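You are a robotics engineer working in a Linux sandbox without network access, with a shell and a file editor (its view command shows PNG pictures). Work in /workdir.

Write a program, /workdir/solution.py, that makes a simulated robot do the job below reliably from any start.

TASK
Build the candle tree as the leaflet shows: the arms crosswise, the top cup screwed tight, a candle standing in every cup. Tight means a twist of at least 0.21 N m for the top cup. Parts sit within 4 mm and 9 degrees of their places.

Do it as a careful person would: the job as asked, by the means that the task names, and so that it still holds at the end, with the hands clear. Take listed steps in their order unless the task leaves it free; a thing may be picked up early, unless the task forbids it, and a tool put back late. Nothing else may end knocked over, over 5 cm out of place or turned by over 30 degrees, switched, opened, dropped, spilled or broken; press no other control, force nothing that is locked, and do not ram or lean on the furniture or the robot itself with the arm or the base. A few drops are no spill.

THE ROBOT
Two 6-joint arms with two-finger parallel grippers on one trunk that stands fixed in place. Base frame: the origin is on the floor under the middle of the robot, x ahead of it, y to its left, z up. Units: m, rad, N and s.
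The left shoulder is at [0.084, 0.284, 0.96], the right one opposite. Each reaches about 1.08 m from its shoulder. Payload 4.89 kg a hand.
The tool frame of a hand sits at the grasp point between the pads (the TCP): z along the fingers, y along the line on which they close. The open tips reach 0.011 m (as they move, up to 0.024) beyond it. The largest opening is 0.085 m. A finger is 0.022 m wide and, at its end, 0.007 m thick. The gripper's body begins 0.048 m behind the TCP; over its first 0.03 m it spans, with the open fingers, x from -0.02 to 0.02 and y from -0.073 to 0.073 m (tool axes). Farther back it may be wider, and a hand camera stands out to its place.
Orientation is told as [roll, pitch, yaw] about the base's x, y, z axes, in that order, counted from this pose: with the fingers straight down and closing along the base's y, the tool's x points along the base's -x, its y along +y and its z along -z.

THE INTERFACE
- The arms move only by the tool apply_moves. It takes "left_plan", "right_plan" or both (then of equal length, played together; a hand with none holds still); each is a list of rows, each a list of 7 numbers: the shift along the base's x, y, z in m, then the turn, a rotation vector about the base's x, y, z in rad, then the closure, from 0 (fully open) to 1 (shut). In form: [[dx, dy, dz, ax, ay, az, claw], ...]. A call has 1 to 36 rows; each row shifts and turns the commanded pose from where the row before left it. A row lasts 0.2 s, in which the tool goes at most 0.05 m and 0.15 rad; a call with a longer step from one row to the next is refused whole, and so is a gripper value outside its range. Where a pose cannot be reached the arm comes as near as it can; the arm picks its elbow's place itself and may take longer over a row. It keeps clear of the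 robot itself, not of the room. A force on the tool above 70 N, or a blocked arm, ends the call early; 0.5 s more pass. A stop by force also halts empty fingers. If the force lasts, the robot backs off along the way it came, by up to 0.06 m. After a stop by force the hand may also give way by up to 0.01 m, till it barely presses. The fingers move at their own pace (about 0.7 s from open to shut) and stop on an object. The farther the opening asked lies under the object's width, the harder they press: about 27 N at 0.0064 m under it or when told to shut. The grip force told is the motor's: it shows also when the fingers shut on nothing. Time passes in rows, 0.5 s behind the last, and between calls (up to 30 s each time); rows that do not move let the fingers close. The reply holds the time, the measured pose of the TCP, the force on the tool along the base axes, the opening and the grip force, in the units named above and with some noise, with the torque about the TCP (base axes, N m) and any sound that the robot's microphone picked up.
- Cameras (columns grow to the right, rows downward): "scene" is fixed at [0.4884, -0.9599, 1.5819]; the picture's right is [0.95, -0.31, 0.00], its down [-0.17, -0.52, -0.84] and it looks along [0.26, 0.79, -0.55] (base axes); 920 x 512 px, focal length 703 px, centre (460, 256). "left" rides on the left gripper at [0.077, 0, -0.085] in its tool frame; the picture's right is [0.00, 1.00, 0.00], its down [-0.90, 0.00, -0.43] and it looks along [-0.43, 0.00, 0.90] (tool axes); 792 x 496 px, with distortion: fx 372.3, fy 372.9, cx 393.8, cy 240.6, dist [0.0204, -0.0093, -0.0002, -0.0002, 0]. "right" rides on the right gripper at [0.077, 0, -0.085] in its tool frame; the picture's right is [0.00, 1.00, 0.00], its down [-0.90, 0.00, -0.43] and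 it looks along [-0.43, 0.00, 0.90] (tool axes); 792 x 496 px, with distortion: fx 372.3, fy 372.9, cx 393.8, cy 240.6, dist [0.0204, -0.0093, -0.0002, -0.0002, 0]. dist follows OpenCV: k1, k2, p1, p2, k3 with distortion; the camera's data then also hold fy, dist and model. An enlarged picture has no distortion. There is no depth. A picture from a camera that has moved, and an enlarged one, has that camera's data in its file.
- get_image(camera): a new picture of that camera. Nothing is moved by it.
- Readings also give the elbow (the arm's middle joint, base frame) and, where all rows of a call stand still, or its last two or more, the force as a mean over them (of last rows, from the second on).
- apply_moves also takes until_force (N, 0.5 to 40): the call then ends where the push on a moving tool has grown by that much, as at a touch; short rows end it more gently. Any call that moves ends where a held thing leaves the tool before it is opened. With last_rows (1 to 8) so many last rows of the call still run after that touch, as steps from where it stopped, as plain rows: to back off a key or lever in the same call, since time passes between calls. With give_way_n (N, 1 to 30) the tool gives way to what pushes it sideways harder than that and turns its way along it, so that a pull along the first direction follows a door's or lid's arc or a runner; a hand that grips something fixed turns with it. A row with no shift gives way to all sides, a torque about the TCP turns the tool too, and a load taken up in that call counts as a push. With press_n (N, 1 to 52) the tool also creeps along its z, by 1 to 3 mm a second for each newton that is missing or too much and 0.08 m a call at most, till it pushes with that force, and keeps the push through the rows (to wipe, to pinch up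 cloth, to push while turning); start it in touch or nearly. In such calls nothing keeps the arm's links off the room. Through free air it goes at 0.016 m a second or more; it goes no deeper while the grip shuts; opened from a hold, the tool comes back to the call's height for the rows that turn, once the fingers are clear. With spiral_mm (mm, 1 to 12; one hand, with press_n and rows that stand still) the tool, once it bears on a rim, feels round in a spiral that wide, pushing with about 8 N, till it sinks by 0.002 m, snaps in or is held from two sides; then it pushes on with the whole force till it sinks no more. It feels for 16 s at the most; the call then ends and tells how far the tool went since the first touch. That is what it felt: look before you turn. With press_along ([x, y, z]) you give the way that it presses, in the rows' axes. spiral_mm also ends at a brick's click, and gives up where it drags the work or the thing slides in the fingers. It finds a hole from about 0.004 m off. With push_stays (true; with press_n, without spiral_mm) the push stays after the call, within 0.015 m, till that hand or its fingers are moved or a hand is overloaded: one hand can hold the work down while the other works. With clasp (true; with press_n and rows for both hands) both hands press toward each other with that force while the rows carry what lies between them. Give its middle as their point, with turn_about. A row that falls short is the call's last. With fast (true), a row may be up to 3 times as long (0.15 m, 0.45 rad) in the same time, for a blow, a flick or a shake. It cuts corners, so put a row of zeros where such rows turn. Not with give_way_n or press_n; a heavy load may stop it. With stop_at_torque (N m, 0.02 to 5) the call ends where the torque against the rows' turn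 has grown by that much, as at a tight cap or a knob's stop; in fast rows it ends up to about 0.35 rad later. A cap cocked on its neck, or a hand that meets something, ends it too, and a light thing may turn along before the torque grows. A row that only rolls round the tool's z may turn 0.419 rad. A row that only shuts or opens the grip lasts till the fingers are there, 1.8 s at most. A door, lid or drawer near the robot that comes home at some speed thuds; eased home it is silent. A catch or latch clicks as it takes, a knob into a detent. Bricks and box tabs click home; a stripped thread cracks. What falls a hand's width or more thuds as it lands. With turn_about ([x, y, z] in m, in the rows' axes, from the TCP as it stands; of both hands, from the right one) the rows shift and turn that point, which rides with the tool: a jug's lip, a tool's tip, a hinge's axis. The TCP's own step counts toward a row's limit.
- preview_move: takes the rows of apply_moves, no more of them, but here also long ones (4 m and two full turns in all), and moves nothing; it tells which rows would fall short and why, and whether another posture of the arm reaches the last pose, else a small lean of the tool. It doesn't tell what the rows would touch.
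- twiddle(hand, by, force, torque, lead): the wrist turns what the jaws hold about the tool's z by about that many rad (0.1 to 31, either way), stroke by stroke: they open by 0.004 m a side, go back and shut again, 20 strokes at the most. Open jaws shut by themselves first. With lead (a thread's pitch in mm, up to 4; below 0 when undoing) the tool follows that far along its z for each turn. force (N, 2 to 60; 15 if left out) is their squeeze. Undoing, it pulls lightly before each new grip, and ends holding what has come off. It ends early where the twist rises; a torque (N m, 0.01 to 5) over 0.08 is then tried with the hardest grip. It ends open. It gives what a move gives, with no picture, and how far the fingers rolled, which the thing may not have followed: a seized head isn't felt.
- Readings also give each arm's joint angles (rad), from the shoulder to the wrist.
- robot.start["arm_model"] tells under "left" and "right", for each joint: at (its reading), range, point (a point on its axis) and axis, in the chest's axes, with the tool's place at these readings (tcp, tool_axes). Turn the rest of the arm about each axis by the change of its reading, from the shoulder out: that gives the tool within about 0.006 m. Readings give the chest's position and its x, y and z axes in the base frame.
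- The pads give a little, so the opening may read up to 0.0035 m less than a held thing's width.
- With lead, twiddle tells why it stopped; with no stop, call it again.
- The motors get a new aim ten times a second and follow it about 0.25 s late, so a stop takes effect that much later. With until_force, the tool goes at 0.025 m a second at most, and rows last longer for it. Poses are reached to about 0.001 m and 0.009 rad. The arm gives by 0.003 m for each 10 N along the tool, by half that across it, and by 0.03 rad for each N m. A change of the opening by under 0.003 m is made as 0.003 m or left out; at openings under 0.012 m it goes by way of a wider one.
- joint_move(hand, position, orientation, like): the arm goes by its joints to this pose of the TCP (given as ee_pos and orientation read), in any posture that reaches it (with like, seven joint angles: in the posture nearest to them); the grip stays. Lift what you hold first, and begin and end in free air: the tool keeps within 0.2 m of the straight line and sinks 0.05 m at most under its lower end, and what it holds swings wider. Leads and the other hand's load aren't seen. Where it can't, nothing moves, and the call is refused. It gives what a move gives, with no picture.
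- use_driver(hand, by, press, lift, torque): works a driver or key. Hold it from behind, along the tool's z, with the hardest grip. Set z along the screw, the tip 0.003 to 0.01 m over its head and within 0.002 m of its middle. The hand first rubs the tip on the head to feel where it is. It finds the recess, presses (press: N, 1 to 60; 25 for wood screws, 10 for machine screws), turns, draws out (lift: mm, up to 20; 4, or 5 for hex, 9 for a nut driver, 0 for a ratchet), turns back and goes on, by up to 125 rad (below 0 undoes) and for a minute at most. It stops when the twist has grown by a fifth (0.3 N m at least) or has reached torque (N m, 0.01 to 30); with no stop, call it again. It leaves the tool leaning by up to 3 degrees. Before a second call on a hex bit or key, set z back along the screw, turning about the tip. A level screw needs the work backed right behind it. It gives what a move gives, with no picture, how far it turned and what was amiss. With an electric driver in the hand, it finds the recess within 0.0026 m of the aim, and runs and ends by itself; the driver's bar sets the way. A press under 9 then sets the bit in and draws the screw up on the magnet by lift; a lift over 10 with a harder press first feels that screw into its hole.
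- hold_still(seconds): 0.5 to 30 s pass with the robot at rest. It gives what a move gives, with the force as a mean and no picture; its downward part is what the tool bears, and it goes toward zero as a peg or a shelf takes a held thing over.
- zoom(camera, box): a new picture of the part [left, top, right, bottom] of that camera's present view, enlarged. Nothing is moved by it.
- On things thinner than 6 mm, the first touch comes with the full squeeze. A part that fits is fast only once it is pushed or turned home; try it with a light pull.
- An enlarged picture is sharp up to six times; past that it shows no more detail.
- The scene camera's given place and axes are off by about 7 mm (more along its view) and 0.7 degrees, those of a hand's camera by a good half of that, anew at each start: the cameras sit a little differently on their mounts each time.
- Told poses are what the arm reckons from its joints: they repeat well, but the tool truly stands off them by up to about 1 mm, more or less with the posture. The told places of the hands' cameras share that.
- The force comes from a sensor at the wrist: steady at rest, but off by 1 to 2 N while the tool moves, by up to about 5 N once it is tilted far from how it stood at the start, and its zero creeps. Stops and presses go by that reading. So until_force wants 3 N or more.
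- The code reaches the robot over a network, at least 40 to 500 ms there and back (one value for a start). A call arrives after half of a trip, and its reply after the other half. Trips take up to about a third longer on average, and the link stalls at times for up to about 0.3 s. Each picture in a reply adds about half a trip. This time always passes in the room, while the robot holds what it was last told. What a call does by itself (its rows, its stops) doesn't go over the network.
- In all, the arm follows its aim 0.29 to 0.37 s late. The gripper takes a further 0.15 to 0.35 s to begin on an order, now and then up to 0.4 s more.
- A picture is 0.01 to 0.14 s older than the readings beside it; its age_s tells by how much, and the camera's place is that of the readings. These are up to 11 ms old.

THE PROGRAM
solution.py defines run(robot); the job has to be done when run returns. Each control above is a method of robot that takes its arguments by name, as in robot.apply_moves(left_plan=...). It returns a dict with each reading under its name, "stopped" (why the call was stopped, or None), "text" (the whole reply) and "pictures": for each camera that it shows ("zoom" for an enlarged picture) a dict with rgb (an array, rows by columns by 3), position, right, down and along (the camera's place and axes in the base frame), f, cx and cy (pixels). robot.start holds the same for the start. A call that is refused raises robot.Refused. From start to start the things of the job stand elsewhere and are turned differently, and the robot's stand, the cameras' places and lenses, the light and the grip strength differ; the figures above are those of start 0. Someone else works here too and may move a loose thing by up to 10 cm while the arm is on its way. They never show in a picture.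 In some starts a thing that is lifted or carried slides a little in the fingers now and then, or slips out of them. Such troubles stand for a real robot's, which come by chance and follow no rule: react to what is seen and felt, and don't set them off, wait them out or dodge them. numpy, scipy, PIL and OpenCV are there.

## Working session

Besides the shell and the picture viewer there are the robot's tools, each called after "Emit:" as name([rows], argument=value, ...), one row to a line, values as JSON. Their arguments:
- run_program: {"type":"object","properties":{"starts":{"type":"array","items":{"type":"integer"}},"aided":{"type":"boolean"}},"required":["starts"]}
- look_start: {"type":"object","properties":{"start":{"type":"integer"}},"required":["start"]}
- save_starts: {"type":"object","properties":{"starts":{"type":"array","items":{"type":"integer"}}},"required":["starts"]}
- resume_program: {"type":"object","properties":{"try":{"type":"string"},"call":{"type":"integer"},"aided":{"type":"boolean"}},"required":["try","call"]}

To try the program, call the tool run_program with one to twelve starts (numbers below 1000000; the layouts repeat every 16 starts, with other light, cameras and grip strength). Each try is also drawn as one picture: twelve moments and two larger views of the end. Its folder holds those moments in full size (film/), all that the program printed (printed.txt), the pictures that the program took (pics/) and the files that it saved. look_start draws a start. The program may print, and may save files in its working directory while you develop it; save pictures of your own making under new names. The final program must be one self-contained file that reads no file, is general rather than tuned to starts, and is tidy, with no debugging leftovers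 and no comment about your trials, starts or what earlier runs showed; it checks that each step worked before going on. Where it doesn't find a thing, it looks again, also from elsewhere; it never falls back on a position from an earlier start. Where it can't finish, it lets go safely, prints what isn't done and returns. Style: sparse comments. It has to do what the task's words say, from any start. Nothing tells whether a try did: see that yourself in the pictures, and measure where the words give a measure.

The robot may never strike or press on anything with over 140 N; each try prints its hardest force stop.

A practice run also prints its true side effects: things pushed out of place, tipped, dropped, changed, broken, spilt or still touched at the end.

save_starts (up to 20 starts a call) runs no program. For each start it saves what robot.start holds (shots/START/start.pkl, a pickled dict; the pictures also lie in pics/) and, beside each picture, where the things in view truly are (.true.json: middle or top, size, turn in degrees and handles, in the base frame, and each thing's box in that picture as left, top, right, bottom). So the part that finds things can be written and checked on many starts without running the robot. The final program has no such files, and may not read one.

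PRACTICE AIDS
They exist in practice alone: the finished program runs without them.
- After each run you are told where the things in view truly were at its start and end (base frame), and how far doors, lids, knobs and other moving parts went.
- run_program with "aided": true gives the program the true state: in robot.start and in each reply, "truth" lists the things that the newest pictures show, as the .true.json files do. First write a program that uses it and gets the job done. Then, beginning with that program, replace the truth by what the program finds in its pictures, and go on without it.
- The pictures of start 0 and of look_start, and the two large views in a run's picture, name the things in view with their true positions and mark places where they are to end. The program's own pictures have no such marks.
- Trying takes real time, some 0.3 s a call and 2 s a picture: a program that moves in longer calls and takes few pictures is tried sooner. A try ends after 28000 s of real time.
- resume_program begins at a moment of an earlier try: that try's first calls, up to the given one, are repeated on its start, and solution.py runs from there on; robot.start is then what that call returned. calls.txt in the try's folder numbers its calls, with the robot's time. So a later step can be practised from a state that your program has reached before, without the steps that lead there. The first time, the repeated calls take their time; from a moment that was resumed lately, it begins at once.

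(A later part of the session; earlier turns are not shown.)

View /workdir/runs/002_start0/pics/001_zoom.png

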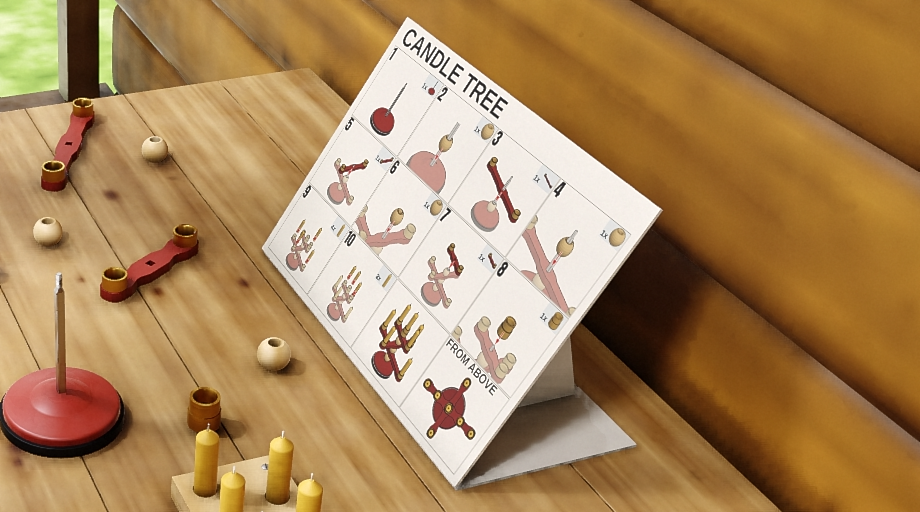

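View /workdir/runs/002_start0/pics/006_zoom.png

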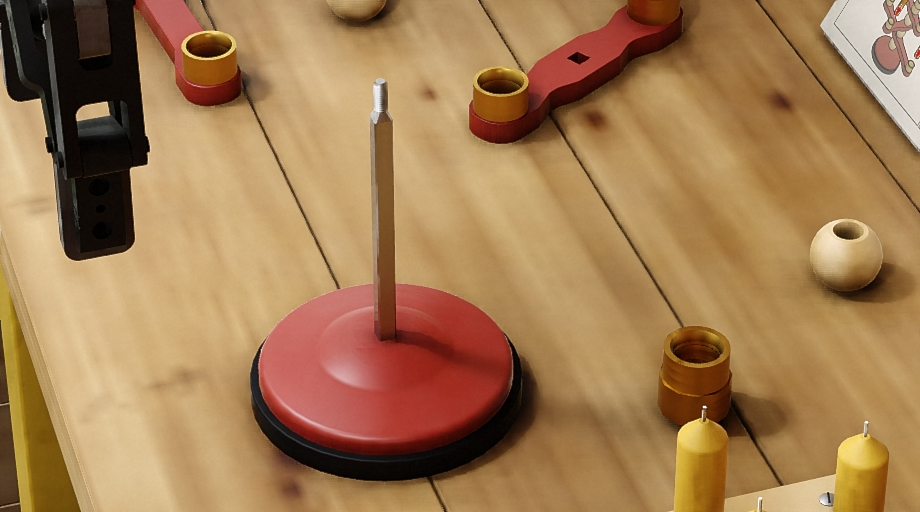

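View /workdir/runs/002_start0/film.png

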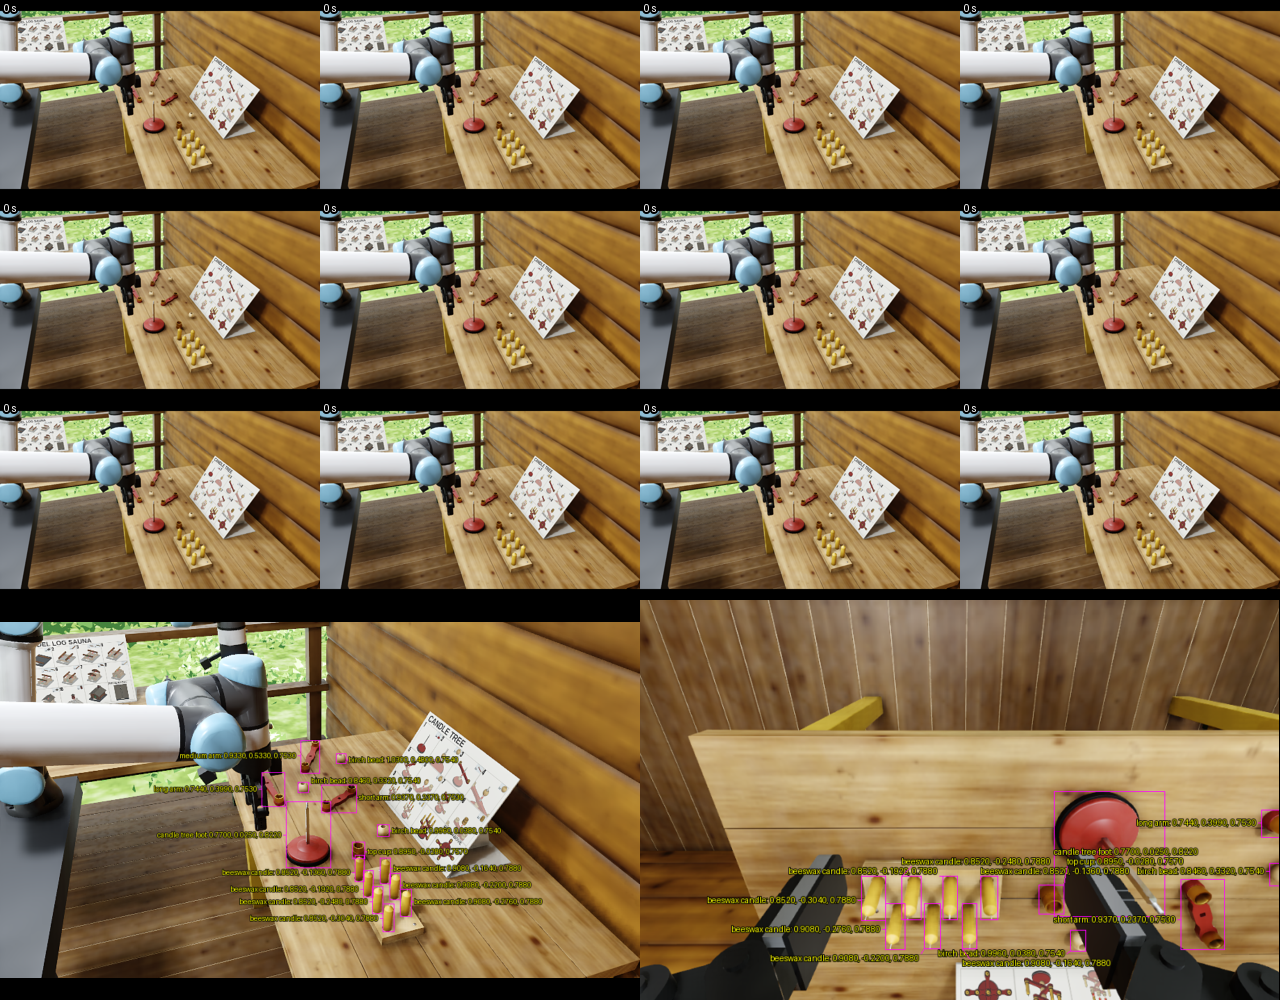

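```bash
cd /workdir; cat > tools_montage.py <<'EOF'
import sys
from PIL import Image, ImageDraw
def montage(files, out, cols=2, w=800):
    ims=[Image.open(f).convert('RGB') for f in files]
    h=int(w*ims[0].height/ims[0].width)
    rows=(len(ims)+cols-1)//cols
    M=Image.new('RGB',(cols*w,rows*h))
    for i,(im,f) in enumerate(zip(ims,files)):
        t=im.resize((w,h),Image.LANCZOS); ImageDraw.Draw(t).text((3,3),f[-34:],fill=(0,255,255))
        M.paste(t,((i%cols)*w,(i//cols)*h))
    M.save(out)
if __name__=='__main__':
    montage(sys.argv[4:],sys.argv[1],int(sys.argv[2]),int(sys.argv[3]))
EOF
python3 tools_montage.py pics/m0.png 2 920 $(for i in 0 1 2 3 4 5 6 7; do echo shots/$i/pics/000_scene.png; done)
python3 tools_montage.py pics/m1.png 2 920 $(for i in 8 9 10 11 12 13 14 15; do echo shots/$i/pics/000_scene.png; done)
python3 - <<'EOF'
import pickle, json
for i in range(16):
    s=pickle.load(open(f'shots/{i}/start.pkl','rb'))
    th={}
    for c in ['scene','left','right']:
        for t in json.load(open(f'shots/{i}/pics/000_{c}.true.json'))['things']:
            th[(t['name'],tuple(t['centre']))]=t
    print('==',i, s['left_ee_pos'], s['right_ee_pos'], s['chest position'], s['pictures']['scene']['position'], s['pictures']['scene']['along'])
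    for k,t in sorted(th.items()): print('   ',t['name'],t['centre'],t['size'],t['yaw'],t['tilt'],t['foot_top_z'])
EOF
```

```text
== 0 [0.6757, 0.3934, 1.0675] [0.6054, -0.1844, 1.0467] [-0.0001, -0.0001, 0.9601] [ 0.4884 -0.9599  1.5819] [ 0.2615  0.7932 -0.5499]
    beeswax candle [0.852, -0.304, 0.788] [0.02, 0.02, 0.084] -90.0 0 [0.746, 0.83]
    beeswax candle [0.852, -0.248, 0.788] [0.02, 0.02, 0.084] -90.0 0 [0.746, 0.83]
    beeswax candle [0.852, -0.192, 0.788] [0.02, 0.02, 0.084] -90.0 0 [0.746, 0.83]
    beeswax candle [0.852, -0.136, 0.788] [0.02, 0.02, 0.084] -90.0 0 [0.746, 0.83]
    beeswax candle [0.908, -0.276, 0.788] [0.02, 0.02, 0.084] -90.0 0 [0.746, 0.83]
    beeswax candle [0.908, -0.22, 0.788] [0.02, 0.02, 0.084] -90.0 0 [0.746, 0.83]
    beeswax candle [0.908, -0.164, 0.788] [0.02, 0.02, 0.084] -90.0 0 [0.746, 0.83]
    birch bead [0.846, 0.332, 0.754] [0.033, 0.031, 0.028] -171.0 0 [0.74, 0.768]
    birch bead [0.996, 0.038, 0.754] [0.033, 0.031, 0.028] -60.0 0 [0.74, 0.768]
    birch bead [1.03, 0.48, 0.754] [0.033, 0.031, 0.028] -18.0 0 [0.74, 0.768]
    candle tree foot [0.77, 0.025, 0.822] [0.12, 0.12, 0.165] 0.0 0 [0.74, 0.905]
    long arm [0.744, 0.399, 0.753] [0.258, 0.028, 0.027] -84.0 0 [0.74, 0.767]
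    medium arm [0.933, 0.533, 0.753] [0.204, 0.028, 0.027] -119.0 0 [0.74, 0.767]
    short arm [0.937, 0.237, 0.753] [0.148, 0.028, 0.027] 30.0 0 [0.74, 0.767]
    top cup [0.895, -0.028, 0.757] [0.032, 0.032, 0.035] -79.0 0 [0.74, 0.775]
== 1 [0.6801, 0.3209, 1.0052] [0.6151, -0.1535, 1.0635] [0.0, 0.0002, 0.9601] [0.441  1.2064 2.2585] [ 0.2054 -0.5671 -0.7976]
    beeswax candle [0.802, -0.254, 0.788] [0.02, 0.02, 0.084] -90.0 0 [0.746, 0.83]
    beeswax candle [0.802, -0.198, 0.788] [0.02, 0.02, 0.084] -90.0 0 [0.746, 0.83]
    beeswax candle [0.802, -0.142, 0.788] [0.02, 0.02, 0.084] -90.0 0 [0.746, 0.83]
    beeswax candle [0.802, -0.086, 0.788] [0.02, 0.02, 0.084] -90.0 0 [0.746, 0.83]
    beeswax candle [0.858, -0.226, 0.788] [0.02, 0.02, 0.084] -90.0 0 [0.746, 0.83]
    beeswax candle [0.858, -0.17, 0.788] [0.02, 0.02, 0.084] -90.0 0 [0.746, 0.83]
    beeswax candle [0.858, -0.114, 0.788] [0.02, 0.02, 0.084] -90.0 0 [0.746, 0.83]
    birch bead [0.664, 0.265, 0.754] [0.033, 0.031, 0.028] 150.0 0 [0.74, 0.768]
    birch bead [0.708, 0.16, 0.754] [0.033, 0.031, 0.028] -164.0 0 [0.74, 0.768]
    birch bead [0.906, 0.344, 0.754] [0.033, 0.031, 0.028] 42.0 0 [0.74, 0.768]
    candle tree foot [0.854, 0.148, 0.822] [0.12, 0.12, 0.165] 157.0 0 [0.74, 0.905]
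    long arm [0.686, 0.484, 0.753] [0.258, 0.028, 0.027] -102.0 0 [0.74, 0.767]
    medium arm [0.818, 0.457, 0.753] [0.204, 0.028, 0.027] -72.0 0 [0.74, 0.767]
    short arm [0.95, 0.531, 0.753] [0.148, 0.028, 0.027] 43.0 0 [0.74, 0.767]
    top cup [0.704, -0.084, 0.757] [0.032, 0.032, 0.035] -102.0 0 [0.74, 0.775]
== 2 [0.6624, 0.3643, 0.9879] [0.5423, -0.1407, 1.0822] [0.0001, 0.0, 0.96] [0.6323 0.8957 1.5487] [ 0.1909 -0.6935 -0.6947]
    beeswax candle [0.802, -0.254, 0.788] [0.02, 0.02, 0.084] -90.0 0 [0.746, 0.83]
    beeswax candle [0.802, -0.198, 0.788] [0.02, 0.02, 0.084] -90.0 0 [0.746, 0.83]
    beeswax candle [0.802, -0.142, 0.788] [0.02, 0.02, 0.084] -90.0 0 [0.746, 0.83]
    beeswax candle [0.802, -0.086, 0.788] [0.02, 0.02, 0.084] -90.0 0 [0.746, 0.83]
    beeswax candle [0.858, -0.226, 0.788] [0.02, 0.02, 0.084] -90.0 0 [0.746, 0.83]
    beeswax candle [0.858, -0.17, 0.788] [0.02, 0.02, 0.084] -90.0 0 [0.746, 0.83]
    beeswax candle [0.858, -0.114, 0.788] [0.02, 0.02, 0.084] -90.0 0 [0.746, 0.83]
    birch bead [0.745, 0.291, 0.754] [0.033, 0.031, 0.028] -121.0 0 [0.74, 0.768]
    birch bead [0.79, 0.425, 0.754] [0.033, 0.031, 0.028] -118.0 0 [0.74, 0.768]
    birch bead [0.958, 0.212, 0.754] [0.033, 0.031, 0.028] -4.0 0 [0.74, 0.768]
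    candle tree foot [0.897, 0.088, 0.822] [0.12, 0.12, 0.165] -61.0 0 [0.74, 0.905]
    long arm [0.654, 0.391, 0.753] [0.258, 0.028, 0.027] 97.0 0 [0.74, 0.767]
    medium arm [0.716, 0.143, 0.753] [0.204, 0.028, 0.027] 62.0 0 [0.74, 0.767]
    short arm [0.96, 0.545, 0.753] [0.148, 0.028, 0.027] 139.0 0 [0.74, 0.767]
    top cup [0.944, -0.095, 0.757] [0.032, 0.032, 0.035] 86.0 0 [0.74, 0.775]
== 3 [0.61, 0.3581, 1.0037] [0.6848, -0.302, 0.9915] [0.0001, -0.0, 0.96] [0.4538 0.8121 1.9895] [ 0.2698 -0.5038 -0.8206]
    beeswax candle [0.802, -0.304, 0.788] [0.02, 0.02, 0.084] -90.0 0 [0.746, 0.83]
    beeswax candle [0.802, -0.248, 0.788] [0.02, 0.02, 0.084] -90.0 0 [0.746, 0.83]
    beeswax candle [0.802, -0.192, 0.788] [0.02, 0.02, 0.084] -90.0 0 [0.746, 0.83]
    beeswax candle [0.802, -0.136, 0.788] [0.02, 0.02, 0.084] -90.0 0 [0.746, 0.83]
    beeswax candle [0.858, -0.276, 0.788] [0.02, 0.02, 0.084] -90.0 0 [0.746, 0.83]
    beeswax candle [0.858, -0.22, 0.788] [0.02, 0.02, 0.084] -90.0 0 [0.746, 0.83]
    beeswax candle [0.858, -0.164, 0.788] [0.02, 0.02, 0.084] -90.0 0 [0.746, 0.83]
    birch bead [0.982, 0.318, 0.754] [0.033, 0.031, 0.028] -120.0 0 [0.74, 0.768]
    birch bead [1.004, 0.548, 0.754] [0.033, 0.031, 0.028] 158.0 0 [0.74, 0.768]
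    birch bead [1.046, 0.312, 0.754] [0.033, 0.031, 0.028] -139.0 0 [0.74, 0.768]
    candle tree foot [0.792, 0.063, 0.822] [0.12, 0.12, 0.165] 72.0 0 [0.74, 0.905]
    long arm [0.897, 0.216, 0.753] [0.258, 0.028, 0.027] -174.0 0 [0.74, 0.767]
    medium arm [0.673, 0.346, 0.753] [0.204, 0.028, 0.027] 81.0 0 [0.74, 0.767]
    short arm [0.812, 0.327, 0.753] [0.148, 0.028, 0.027] -4.0 0 [0.74, 0.767]
    top cup [0.66, -0.137, 0.757] [0.032, 0.032, 0.035] -42.0 0 [0.74, 0.775]
== 4 [0.6364, 0.3929, 1.0504] [0.5535, -0.244, 1.0795] [-0.0001, 0.0, 0.9599] [ 0.5332 -0.6845  1.4025] [ 0.3453  0.739  -0.5785]
    beeswax candle [0.802, -0.304, 0.788] [0.02, 0.02, 0.084] -90.0 0 [0.746, 0.83]
    beeswax candle [0.802, -0.248, 0.788] [0.02, 0.02, 0.084] -90.0 0 [0.746, 0.83]
    beeswax candle [0.802, -0.192, 0.788] [0.02, 0.02, 0.084] -90.0 0 [0.746, 0.83]
    beeswax candle [0.802, -0.136, 0.788] [0.02, 0.02, 0.084] -90.0 0 [0.746, 0.83]
    beeswax candle [0.858, -0.276, 0.788] [0.02, 0.02, 0.084] -90.0 0 [0.746, 0.83]
    beeswax candle [0.858, -0.22, 0.788] [0.02, 0.02, 0.084] -90.0 0 [0.746, 0.83]
    beeswax candle [0.858, -0.164, 0.788] [0.02, 0.02, 0.084] -90.0 0 [0.746, 0.83]
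    birch bead [0.899, 0.194, 0.754] [0.033, 0.031, 0.028] -142.0 0 [0.74, 0.768]
    birch bead [0.927, 0.122, 0.754] [0.033, 0.031, 0.028] -115.0 0 [0.74, 0.768]
    birch bead [1.002, 0.487, 0.754] [0.033, 0.031, 0.028] 2.0 0 [0.74, 0.768]
    candle tree foot [0.784, 0.156, 0.822] [0.12, 0.12, 0.165] 13.0 0 [0.74, 0.905]
    long arm [0.646, 0.244, 0.753] [0.258, 0.028, 0.027] 99.0 0 [0.74, 0.767]
    medium arm [0.798, 0.389, 0.753] [0.204, 0.028, 0.027] -74.0 0 [0.74, 0.767]
    short arm [0.942, 0.356, 0.753] [0.148, 0.028, 0.027] 13.0 0 [0.74, 0.767]
    top cup [0.667, -0.185, 0.757] [0.032, 0.032, 0.035] -42.0 0 [0.74, 0.775]
== 5 [0.5424, 0.3453, 1.0165] [0.541, -0.1462, 1.0319] [0.0001, 0.0001, 0.9601] [0.5286 0.8778 1.4429] [ 0.3577 -0.6588 -0.6618]
    beeswax candle [0.852, -0.204, 0.788] [0.02, 0.02, 0.084] -90.0 0 [0.746, 0.83]
    beeswax candle [0.852, -0.148, 0.788] [0.02, 0.02, 0.084] -90.0 0 [0.746, 0.83]
    beeswax candle [0.852, -0.092, 0.788] [0.02, 0.02, 0.084] -90.0 0 [0.746, 0.83]
    beeswax candle [0.852, -0.036, 0.788] [0.02, 0.02, 0.084] -90.0 0 [0.746, 0.83]
    beeswax candle [0.908, -0.176, 0.788] [0.02, 0.02, 0.084] -90.0 0 [0.746, 0.83]
    beeswax candle [0.908, -0.12, 0.788] [0.02, 0.02, 0.084] -90.0 0 [0.746, 0.83]
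    beeswax candle [0.908, -0.064, 0.788] [0.02, 0.02, 0.084] -90.0 0 [0.746, 0.83]
    birch bead [0.869, 0.249, 0.754] [0.033, 0.031, 0.028] -118.0 0 [0.74, 0.768]
    birch bead [0.932, 0.509, 0.754] [0.033, 0.031, 0.028] -78.0 0 [0.74, 0.768]
    birch bead [0.965, 0.226, 0.754] [0.033, 0.031, 0.028] -102.0 0 [0.74, 0.768]
    candle tree foot [0.685, 0.149, 0.822] [0.12, 0.12, 0.165] 59.0 0 [0.74, 0.905]
    long arm [0.728, 0.48, 0.753] [0.258, 0.028, 0.027] -93.0 0 [0.74, 0.767]
    medium arm [0.825, 0.394, 0.753] [0.204, 0.028, 0.027] 117.0 0 [0.74, 0.767]
    short arm [0.902, 0.145, 0.753] [0.148, 0.028, 0.027] 156.0 0 [0.74, 0.767]
    top cup [0.903, 0.069, 0.757] [0.032, 0.032, 0.035] 92.0 0 [0.74, 0.775]
== 6 [0.653, 0.3634, 1.0873] [0.4074, -0.6031, 0.9905] [-0.0002, 0.0001, 0.96] [ 0.5201 -0.9404  1.5174] [ 0.2614  0.7962 -0.5456]
    beeswax candle [0.802, -0.354, 0.788] [0.02, 0.02, 0.084] -90.0 0 [0.746, 0.83]
    beeswax candle [0.802, -0.298, 0.788] [0.02, 0.02, 0.084] -90.0 0 [0.746, 0.83]
    beeswax candle [0.802, -0.242, 0.788] [0.02, 0.02, 0.084] -90.0 0 [0.746, 0.83]
    beeswax candle [0.802, -0.186, 0.788] [0.02, 0.02, 0.084] -90.0 0 [0.746, 0.83]
    beeswax candle [0.858, -0.326, 0.788] [0.02, 0.02, 0.084] -90.0 0 [0.746, 0.83]
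    beeswax candle [0.858, -0.27, 0.788] [0.02, 0.02, 0.084] -90.0 0 [0.746, 0.83]
    beeswax candle [0.858, -0.214, 0.788] [0.02, 0.02, 0.084] -90.0 0 [0.746, 0.83]
    birch bead [0.679, 0.158, 0.754] [0.033, 0.031, 0.028] 105.0 0 [0.74, 0.768]
    birch bead [0.954, 0.193, 0.754] [0.033, 0.031, 0.028] 68.0 0 [0.74, 0.768]
    birch bead [0.986, 0.295, 0.754] [0.033, 0.031, 0.028] -153.0 0 [0.74, 0.768]
    candle tree foot [0.843, 0.033, 0.822] [0.12, 0.12, 0.165] -169.0 0 [0.74, 0.905]
    long arm [0.679, 0.362, 0.753] [0.258, 0.028, 0.027] -102.0 0 [0.74, 0.767]
    medium arm [0.851, 0.243, 0.753] [0.204, 0.028, 0.027] -113.0 0 [0.74, 0.767]
    short arm [0.859, 0.469, 0.753] [0.148, 0.028, 0.027] -35.0 0 [0.74, 0.767]
    top cup [0.955, -0.268, 0.757] [0.032, 0.032, 0.035] 25.0 0 [0.74, 0.775]
== 7 [0.6634, 0.4482, 1.0328] [0.5995, -0.1578, 1.0345] [-0.0001, 0.0002, 0.9599] [0.7564 0.7883 1.5728] [ 0.1144 -0.6117 -0.7828]
    beeswax candle [0.852, -0.254, 0.788] [0.02, 0.02, 0.084] -90.0 0 [0.746, 0.83]
    beeswax candle [0.852, -0.198, 0.788] [0.02, 0.02, 0.084] -90.0 0 [0.746, 0.83]
    beeswax candle [0.852, -0.142, 0.788] [0.02, 0.02, 0.084] -90.0 0 [0.746, 0.83]
    beeswax candle [0.852, -0.086, 0.788] [0.02, 0.02, 0.084] -90.0 0 [0.746, 0.83]
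    beeswax candle [0.908, -0.226, 0.788] [0.02, 0.02, 0.084] -90.0 0 [0.746, 0.83]
    beeswax candle [0.908, -0.17, 0.788] [0.02, 0.02, 0.084] -90.0 0 [0.746, 0.83]
    beeswax candle [0.908, -0.114, 0.788] [0.02, 0.02, 0.084] -90.0 0 [0.746, 0.83]
    birch bead [0.91, 0.458, 0.754] [0.033, 0.031, 0.028] -46.0 0 [0.74, 0.768]
    birch bead [0.99, 0.228, 0.754] [0.033, 0.031, 0.028] -177.0 0 [0.74, 0.768]
    birch bead [0.994, 0.024, 0.754] [0.033, 0.031, 0.028] 149.0 0 [0.74, 0.768]
    candle tree foot [0.888, 0.131, 0.822] [0.12, 0.12, 0.165] -98.0 0 [0.74, 0.905]
    long arm [0.685, 0.409, 0.753] [0.258, 0.028, 0.027] -109.0 0 [0.74, 0.767]
    medium arm [0.795, 0.49, 0.753] [0.204, 0.028, 0.027] 84.0 0 [0.74, 0.767]
    short arm [0.904, 0.334, 0.753] [0.148, 0.028, 0.027] 138.0 0 [0.74, 0.767]
    top cup [0.791, 0.006, 0.757] [0.032, 0.032, 0.035] -105.0 0 [0.74, 0.775]
== 8 [0.6512, 0.2496, 1.0462] [0.6026, -0.2729, 1.048] [0.0002, 0.0, 0.9599] [0.6452 0.8895 1.4485] [ 0.1752 -0.725  -0.666 ]
    beeswax candle [0.802, -0.304, 0.788] [0.02, 0.02, 0.084] -90.0 0 [0.746, 0.83]
    beeswax candle [0.802, -0.248, 0.788] [0.02, 0.02, 0.084] -90.0 0 [0.746, 0.83]
    beeswax candle [0.802, -0.192, 0.788] [0.02, 0.02, 0.084] -90.0 0 [0.746, 0.83]
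    beeswax candle [0.802, -0.136, 0.788] [0.02, 0.02, 0.084] -90.0 0 [0.746, 0.83]
    beeswax candle [0.858, -0.276, 0.788] [0.02, 0.02, 0.084] -90.0 0 [0.746, 0.83]
    beeswax candle [0.858, -0.22, 0.788] [0.02, 0.02, 0.084] -90.0 0 [0.746, 0.83]
    beeswax candle [0.858, -0.164, 0.788] [0.02, 0.02, 0.084] -90.0 0 [0.746, 0.83]
    birch bead [0.867, 0.183, 0.754] [0.033, 0.031, 0.028] 163.0 0 [0.74, 0.768]
    birch bead [0.937, 0.38, 0.754] [0.033, 0.031, 0.028] -77.0 0 [0.74, 0.768]
    birch bead [0.956, 0.175, 0.754] [0.033, 0.031, 0.028] -138.0 0 [0.74, 0.768]
    candle tree foot [0.866, -0.029, 0.822] [0.12, 0.12, 0.165] -26.0 0 [0.74, 0.905]
    long arm [0.67, 0.227, 0.753] [0.258, 0.028, 0.027] 86.0 0 [0.74, 0.767]
    medium arm [0.708, 0.495, 0.753] [0.204, 0.028, 0.027] -117.0 0 [0.74, 0.767]
    short arm [0.853, 0.375, 0.753] [0.148, 0.028, 0.027] -95.0 0 [0.74, 0.767]
    top cup [0.649, -0.023, 0.757] [0.032, 0.032, 0.035] 23.0 0 [0.74, 0.775]
== 9 [0.5148, 0.3321, 1.0225] [0.4143, -0.5626, 1.112] [0.0001, -0.0, 0.96] [0.3624 0.8852 2.0653] [ 0.2912 -0.4679 -0.8344]
    beeswax candle [0.802, -0.204, 0.788] [0.02, 0.02, 0.084] -90.0 0 [0.746, 0.83]
    beeswax candle [0.802, -0.148, 0.788] [0.02, 0.02, 0.084] -90.0 0 [0.746, 0.83]
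    beeswax candle [0.802, -0.092, 0.788] [0.02, 0.02, 0.084] -90.0 0 [0.746, 0.83]
    beeswax candle [0.802, -0.036, 0.788] [0.02, 0.02, 0.084] -90.0 0 [0.746, 0.83]
    beeswax candle [0.858, -0.176, 0.788] [0.02, 0.02, 0.084] -90.0 0 [0.746, 0.83]
    beeswax candle [0.858, -0.12, 0.788] [0.02, 0.02, 0.084] -90.0 0 [0.746, 0.83]
    beeswax candle [0.858, -0.064, 0.788] [0.02, 0.02, 0.084] -90.0 0 [0.746, 0.83]
    birch bead [0.777, 0.218, 0.754] [0.033, 0.031, 0.028] -170.0 0 [0.74, 0.768]
    birch bead [0.819, 0.569, 0.754] [0.033, 0.031, 0.028] -27.0 0 [0.74, 0.768]
    birch bead [1.008, 0.475, 0.754] [0.033, 0.031, 0.028] 138.0 0 [0.74, 0.768]
    candle tree foot [0.736, 0.09, 0.822] [0.12, 0.12, 0.165] 96.0 0 [0.74, 0.905]
    long arm [0.685, 0.443, 0.753] [0.258, 0.028, 0.027] -90.0 0 [0.74, 0.767]
    medium arm [0.733, 0.431, 0.753] [0.204, 0.028, 0.027] -90.0 0 [0.74, 0.767]
    short arm [0.856, 0.388, 0.753] [0.148, 0.028, 0.027] -133.0 0 [0.74, 0.767]
    top cup [0.84, -0.316, 0.757] [0.032, 0.032, 0.035] -47.0 0 [0.74, 0.775]
== 10 [0.5308, 0.1796, 1.0079] [0.5415, -0.3036, 1.0824] [-0.0001, 0.0001, 0.9602] [0.2077 0.9153 2.1602] [ 0.3264 -0.5451 -0.7722]
    beeswax candle [0.802, -0.404, 0.788] [0.02, 0.02, 0.084] -90.0 0 [0.746, 0.83]
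    beeswax candle [0.802, -0.348, 0.788] [0.02, 0.02, 0.084] -90.0 0 [0.746, 0.83]
    beeswax candle [0.802, -0.292, 0.788] [0.02, 0.02, 0.084] -90.0 0 [0.746, 0.83]
    beeswax candle [0.802, -0.236, 0.788] [0.02, 0.02, 0.084] -90.0 0 [0.746, 0.83]
    beeswax candle [0.858, -0.376, 0.788] [0.02, 0.02, 0.084] -90.0 0 [0.746, 0.83]
    beeswax candle [0.858, -0.32, 0.788] [0.02, 0.02, 0.084] -90.0 0 [0.746, 0.83]
    beeswax candle [0.858, -0.264, 0.788] [0.02, 0.02, 0.084] -90.0 0 [0.746, 0.83]
    birch bead [0.756, -0.117, 0.754] [0.033, 0.031, 0.028] 172.0 0 [0.74, 0.768]
    birch bead [0.831, 0.15, 0.754] [0.033, 0.031, 0.028] -160.0 0 [0.74, 0.768]
    birch bead [0.922, 0.313, 0.754] [0.033, 0.031, 0.028] -156.0 0 [0.74, 0.768]
    candle tree foot [0.892, -0.02, 0.822] [0.12, 0.12, 0.165] -126.0 0 [0.74, 0.905]
    long arm [0.653, 0.033, 0.753] [0.258, 0.028, 0.027] -113.0 0 [0.74, 0.767]
    medium arm [0.687, 0.319, 0.753] [0.204, 0.028, 0.027] 126.0 0 [0.74, 0.767]
    short arm [0.888, 0.212, 0.753] [0.148, 0.028, 0.027] -172.0 0 [0.74, 0.767]
    top cup [0.852, -0.166, 0.757] [0.032, 0.032, 0.035] -157.0 0 [0.74, 0.775]
== 11 [0.6341, 0.2665, 1.0037] [0.6875, -0.3503, 1.0308] [-0.0, 0.0, 0.96] [ 0.2818 -0.3977  1.6511] [ 0.4218  0.4241 -0.8014]
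    beeswax candle [0.802, -0.404, 0.788] [0.02, 0.02, 0.084] -90.0 0 [0.746, 0.83]
    beeswax candle [0.802, -0.348, 0.788] [0.02, 0.02, 0.084] -90.0 0 [0.746, 0.83]
    beeswax candle [0.802, -0.292, 0.788] [0.02, 0.02, 0.084] -90.0 0 [0.746, 0.83]
    beeswax candle [0.802, -0.236, 0.788] [0.02, 0.02, 0.084] -90.0 0 [0.746, 0.83]
    beeswax candle [0.858, -0.376, 0.788] [0.02, 0.02, 0.084] -90.0 0 [0.746, 0.83]
    beeswax candle [0.858, -0.32, 0.788] [0.02, 0.02, 0.084] -90.0 0 [0.746, 0.83]
    beeswax candle [0.858, -0.264, 0.788] [0.02, 0.02, 0.084] -90.0 0 [0.746, 0.83]
    birch bead [0.617, 0.161, 0.754] [0.033, 0.031, 0.028] -10.0 0 [0.74, 0.768]
    birch bead [0.664, 0.042, 0.754] [0.033, 0.031, 0.028] -81.0 0 [0.74, 0.768]
    birch bead [0.926, 0.414, 0.754] [0.033, 0.031, 0.028] 73.0 0 [0.74, 0.768]
    candle tree foot [0.798, -0.007, 0.822] [0.12, 0.12, 0.165] 58.0 0 [0.74, 0.905]
    long arm [0.67, 0.25, 0.753] [0.258, 0.028, 0.027] -90.0 0 [0.74, 0.767]
    medium arm [0.77, 0.424, 0.753] [0.204, 0.028, 0.027] -90.0 0 [0.74, 0.767]
    short arm [0.909, 0.271, 0.753] [0.148, 0.028, 0.027] -98.0 0 [0.74, 0.767]
    top cup [0.689, -0.402, 0.757] [0.032, 0.032, 0.035] -108.0 0 [0.74, 0.775]
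== 12 [0.6007, 0.2433, 1.0503] [0.7106, -0.3126, 1.0211] [-0.0001, -0.0002, 0.9601] [0.4965 0.9026 1.4437] [ 0.325  -0.7279 -0.6037]
    beeswax candle [0.802, -0.304, 0.788] [0.02, 0.02, 0.084] -90.0 0 [0.746, 0.83]
    beeswax candle [0.802, -0.248, 0.788] [0.02, 0.02, 0.084] -90.0 0 [0.746, 0.83]
    beeswax candle [0.802, -0.192, 0.788] [0.02, 0.02, 0.084] -90.0 0 [0.746, 0.83]
    beeswax candle [0.802, -0.136, 0.788] [0.02, 0.02, 0.084] -90.0 0 [0.746, 0.83]
    beeswax candle [0.858, -0.276, 0.788] [0.02, 0.02, 0.084] -90.0 0 [0.746, 0.83]
    beeswax candle [0.858, -0.22, 0.788] [0.02, 0.02, 0.084] -90.0 0 [0.746, 0.83]
    beeswax candle [0.858, -0.164, 0.788] [0.02, 0.02, 0.084] -90.0 0 [0.746, 0.83]
    birch bead [0.724, 0.207, 0.754] [0.033, 0.031, 0.028] -81.0 0 [0.74, 0.768]
    birch bead [0.777, 0.063, 0.754] [0.033, 0.031, 0.028] -170.0 0 [0.74, 0.768]
    birch bead [0.943, 0.184, 0.754] [0.033, 0.031, 0.028] -54.0 0 [0.74, 0.768]
    candle tree foot [0.896, 0.02, 0.822] [0.12, 0.12, 0.165] -22.0 0 [0.74, 0.905]
    long arm [0.878, 0.506, 0.753] [0.258, 0.028, 0.027] -16.0 0 [0.74, 0.767]
    medium arm [0.71, 0.376, 0.753] [0.204, 0.028, 0.027] 4.0 0 [0.74, 0.767]
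    short arm [0.89, 0.304, 0.753] [0.148, 0.028, 0.027] 78.0 0 [0.74, 0.767]
    top cup [0.95, -0.237, 0.757] [0.032, 0.032, 0.035] -138.0 0 [0.74, 0.775]
== 13 [0.5319, 0.1773, 0.9875] [0.4919, -0.2685, 1.0548] [-0.0001, -0.0001, 0.9599] [ 0.5407 -0.6192  1.6056] [ 0.1724  0.6325 -0.7551]
    beeswax candle [0.802, -0.404, 0.788] [0.02, 0.02, 0.084] -90.0 0 [0.746, 0.83]
    beeswax candle [0.802, -0.348, 0.788] [0.02, 0.02, 0.084] -90.0 0 [0.746, 0.83]
    beeswax candle [0.802, -0.292, 0.788] [0.02, 0.02, 0.084] -90.0 0 [0.746, 0.83]
    beeswax candle [0.802, -0.236, 0.788] [0.02, 0.02, 0.084] -90.0 0 [0.746, 0.83]
    beeswax candle [0.858, -0.376, 0.788] [0.02, 0.02, 0.084] -90.0 0 [0.746, 0.83]
    beeswax candle [0.858, -0.32, 0.788] [0.02, 0.02, 0.084] -90.0 0 [0.746, 0.83]
    beeswax candle [0.858, -0.264, 0.788] [0.02, 0.02, 0.084] -90.0 0 [0.746, 0.83]
    birch bead [0.714, 0.392, 0.754] [0.033, 0.031, 0.028] 119.0 0 [0.74, 0.768]
    birch bead [0.737, 0.33, 0.754] [0.033, 0.031, 0.028] -130.0 0 [0.74, 0.768]
    birch bead [0.854, 0.089, 0.754] [0.033, 0.031, 0.028] 117.0 0 [0.74, 0.768]
    candle tree foot [0.647, -0.141, 0.822] [0.12, 0.12, 0.165] -135.0 0 [0.74, 0.905]
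    long arm [0.712, 0.142, 0.753] [0.258, 0.028, 0.027] -106.0 0 [0.74, 0.767]
    medium arm [0.939, 0.214, 0.753] [0.204, 0.028, 0.027] 100.0 0 [0.74, 0.767]
    short arm [0.875, 0.411, 0.753] [0.148, 0.028, 0.027] 0.0 0 [0.74, 0.767]
    top cup [0.708, -0.332, 0.757] [0.032, 0.032, 0.035] 131.0 0 [0.74, 0.775]
== 14 [0.6118, 0.3096, 1.0079] [0.6162, -0.2847, 1.0035] [0.0001, -0.0001, 0.96] [ 0.6082 -0.622   1.4424] [ 0.1764  0.7209 -0.6702]
    beeswax candle [0.802, -0.304, 0.788] [0.02, 0.02, 0.084] -90.0 0 [0.746, 0.83]
    beeswax candle [0.802, -0.248, 0.788] [0.02, 0.02, 0.084] -90.0 0 [0.746, 0.83]
    beeswax candle [0.802, -0.192, 0.788] [0.02, 0.02, 0.084] -90.0 0 [0.746, 0.83]
    beeswax candle [0.802, -0.136, 0.788] [0.02, 0.02, 0.084] -90.0 0 [0.746, 0.83]
    beeswax candle [0.858, -0.276, 0.788] [0.02, 0.02, 0.084] -90.0 0 [0.746, 0.83]
    beeswax candle [0.858, -0.22, 0.788] [0.02, 0.02, 0.084] -90.0 0 [0.746, 0.83]
    beeswax candle [0.858, -0.164, 0.788] [0.02, 0.02, 0.084] -90.0 0 [0.746, 0.83]
    birch bead [0.717, 0.361, 0.754] [0.033, 0.031, 0.028] 143.0 0 [0.74, 0.768]
    birch bead [0.862, 0.473, 0.754] [0.033, 0.031, 0.028] 114.0 0 [0.74, 0.768]
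    birch bead [0.89, 0.19, 0.754] [0.033, 0.031, 0.028] 4.0 0 [0.74, 0.768]
    candle tree foot [0.716, 0.101, 0.822] [0.12, 0.12, 0.165] 30.0 0 [0.74, 0.905]
    long arm [0.624, 0.341, 0.753] [0.258, 0.028, 0.027] 84.0 0 [0.74, 0.767]
    medium arm [0.717, 0.514, 0.753] [0.204, 0.028, 0.027] 101.0 0 [0.74, 0.767]
    short arm [0.871, 0.071, 0.753] [0.148, 0.028, 0.027] -60.0 0 [0.74, 0.767]
    top cup [0.769, -0.03, 0.757] [0.032, 0.032, 0.035] -5.0 0 [0.74, 0.775]
== 15 [0.5812, 0.3837, 0.9988] [0.6127, -0.2068, 1.0285] [0.0002, -0.0, 0.96] [0.3725 1.1088 1.6634] [ 0.3467 -0.7056 -0.6181]
    beeswax candle [0.852, -0.254, 0.788] [0.02, 0.02, 0.084] -90.0 0 [0.746, 0.83]
    beeswax candle [0.852, -0.198, 0.788] [0.02, 0.02, 0.084] -90.0 0 [0.746, 0.83]
    beeswax candle [0.852, -0.142, 0.788] [0.02, 0.02, 0.084] -90.0 0 [0.746, 0.83]
    beeswax candle [0.852, -0.086, 0.788] [0.02, 0.02, 0.084] -90.0 0 [0.746, 0.83]
    beeswax candle [0.908, -0.226, 0.788] [0.02, 0.02, 0.084] -90.0 0 [0.746, 0.83]
    beeswax candle [0.908, -0.17, 0.788] [0.02, 0.02, 0.084] -90.0 0 [0.746, 0.83]
    beeswax candle [0.908, -0.114, 0.788] [0.02, 0.02, 0.084] -90.0 0 [0.746, 0.83]
    birch bead [0.805, 0.314, 0.754] [0.033, 0.031, 0.028] 170.0 0 [0.74, 0.768]
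    birch bead [0.916, 0.331, 0.754] [0.033, 0.031, 0.028] -139.0 0 [0.74, 0.768]
    birch bead [0.969, 0.115, 0.754] [0.033, 0.031, 0.028] -22.0 0 [0.74, 0.768]
    candle tree foot [0.813, 0.12, 0.822] [0.12, 0.12, 0.165] 112.0 0 [0.74, 0.905]
    long arm [0.742, 0.419, 0.753] [0.258, 0.028, 0.027] 87.0 0 [0.74, 0.767]
    medium arm [0.904, 0.231, 0.753] [0.204, 0.028, 0.027] 0.0 0 [0.74, 0.767]
    short arm [0.932, 0.52, 0.753] [0.148, 0.028, 0.027] -80.0 0 [0.74, 0.767]
    top cup [0.733, -0.338, 0.757] [0.032, 0.032, 0.035] -177.0 0 [0.74, 0.775]
```

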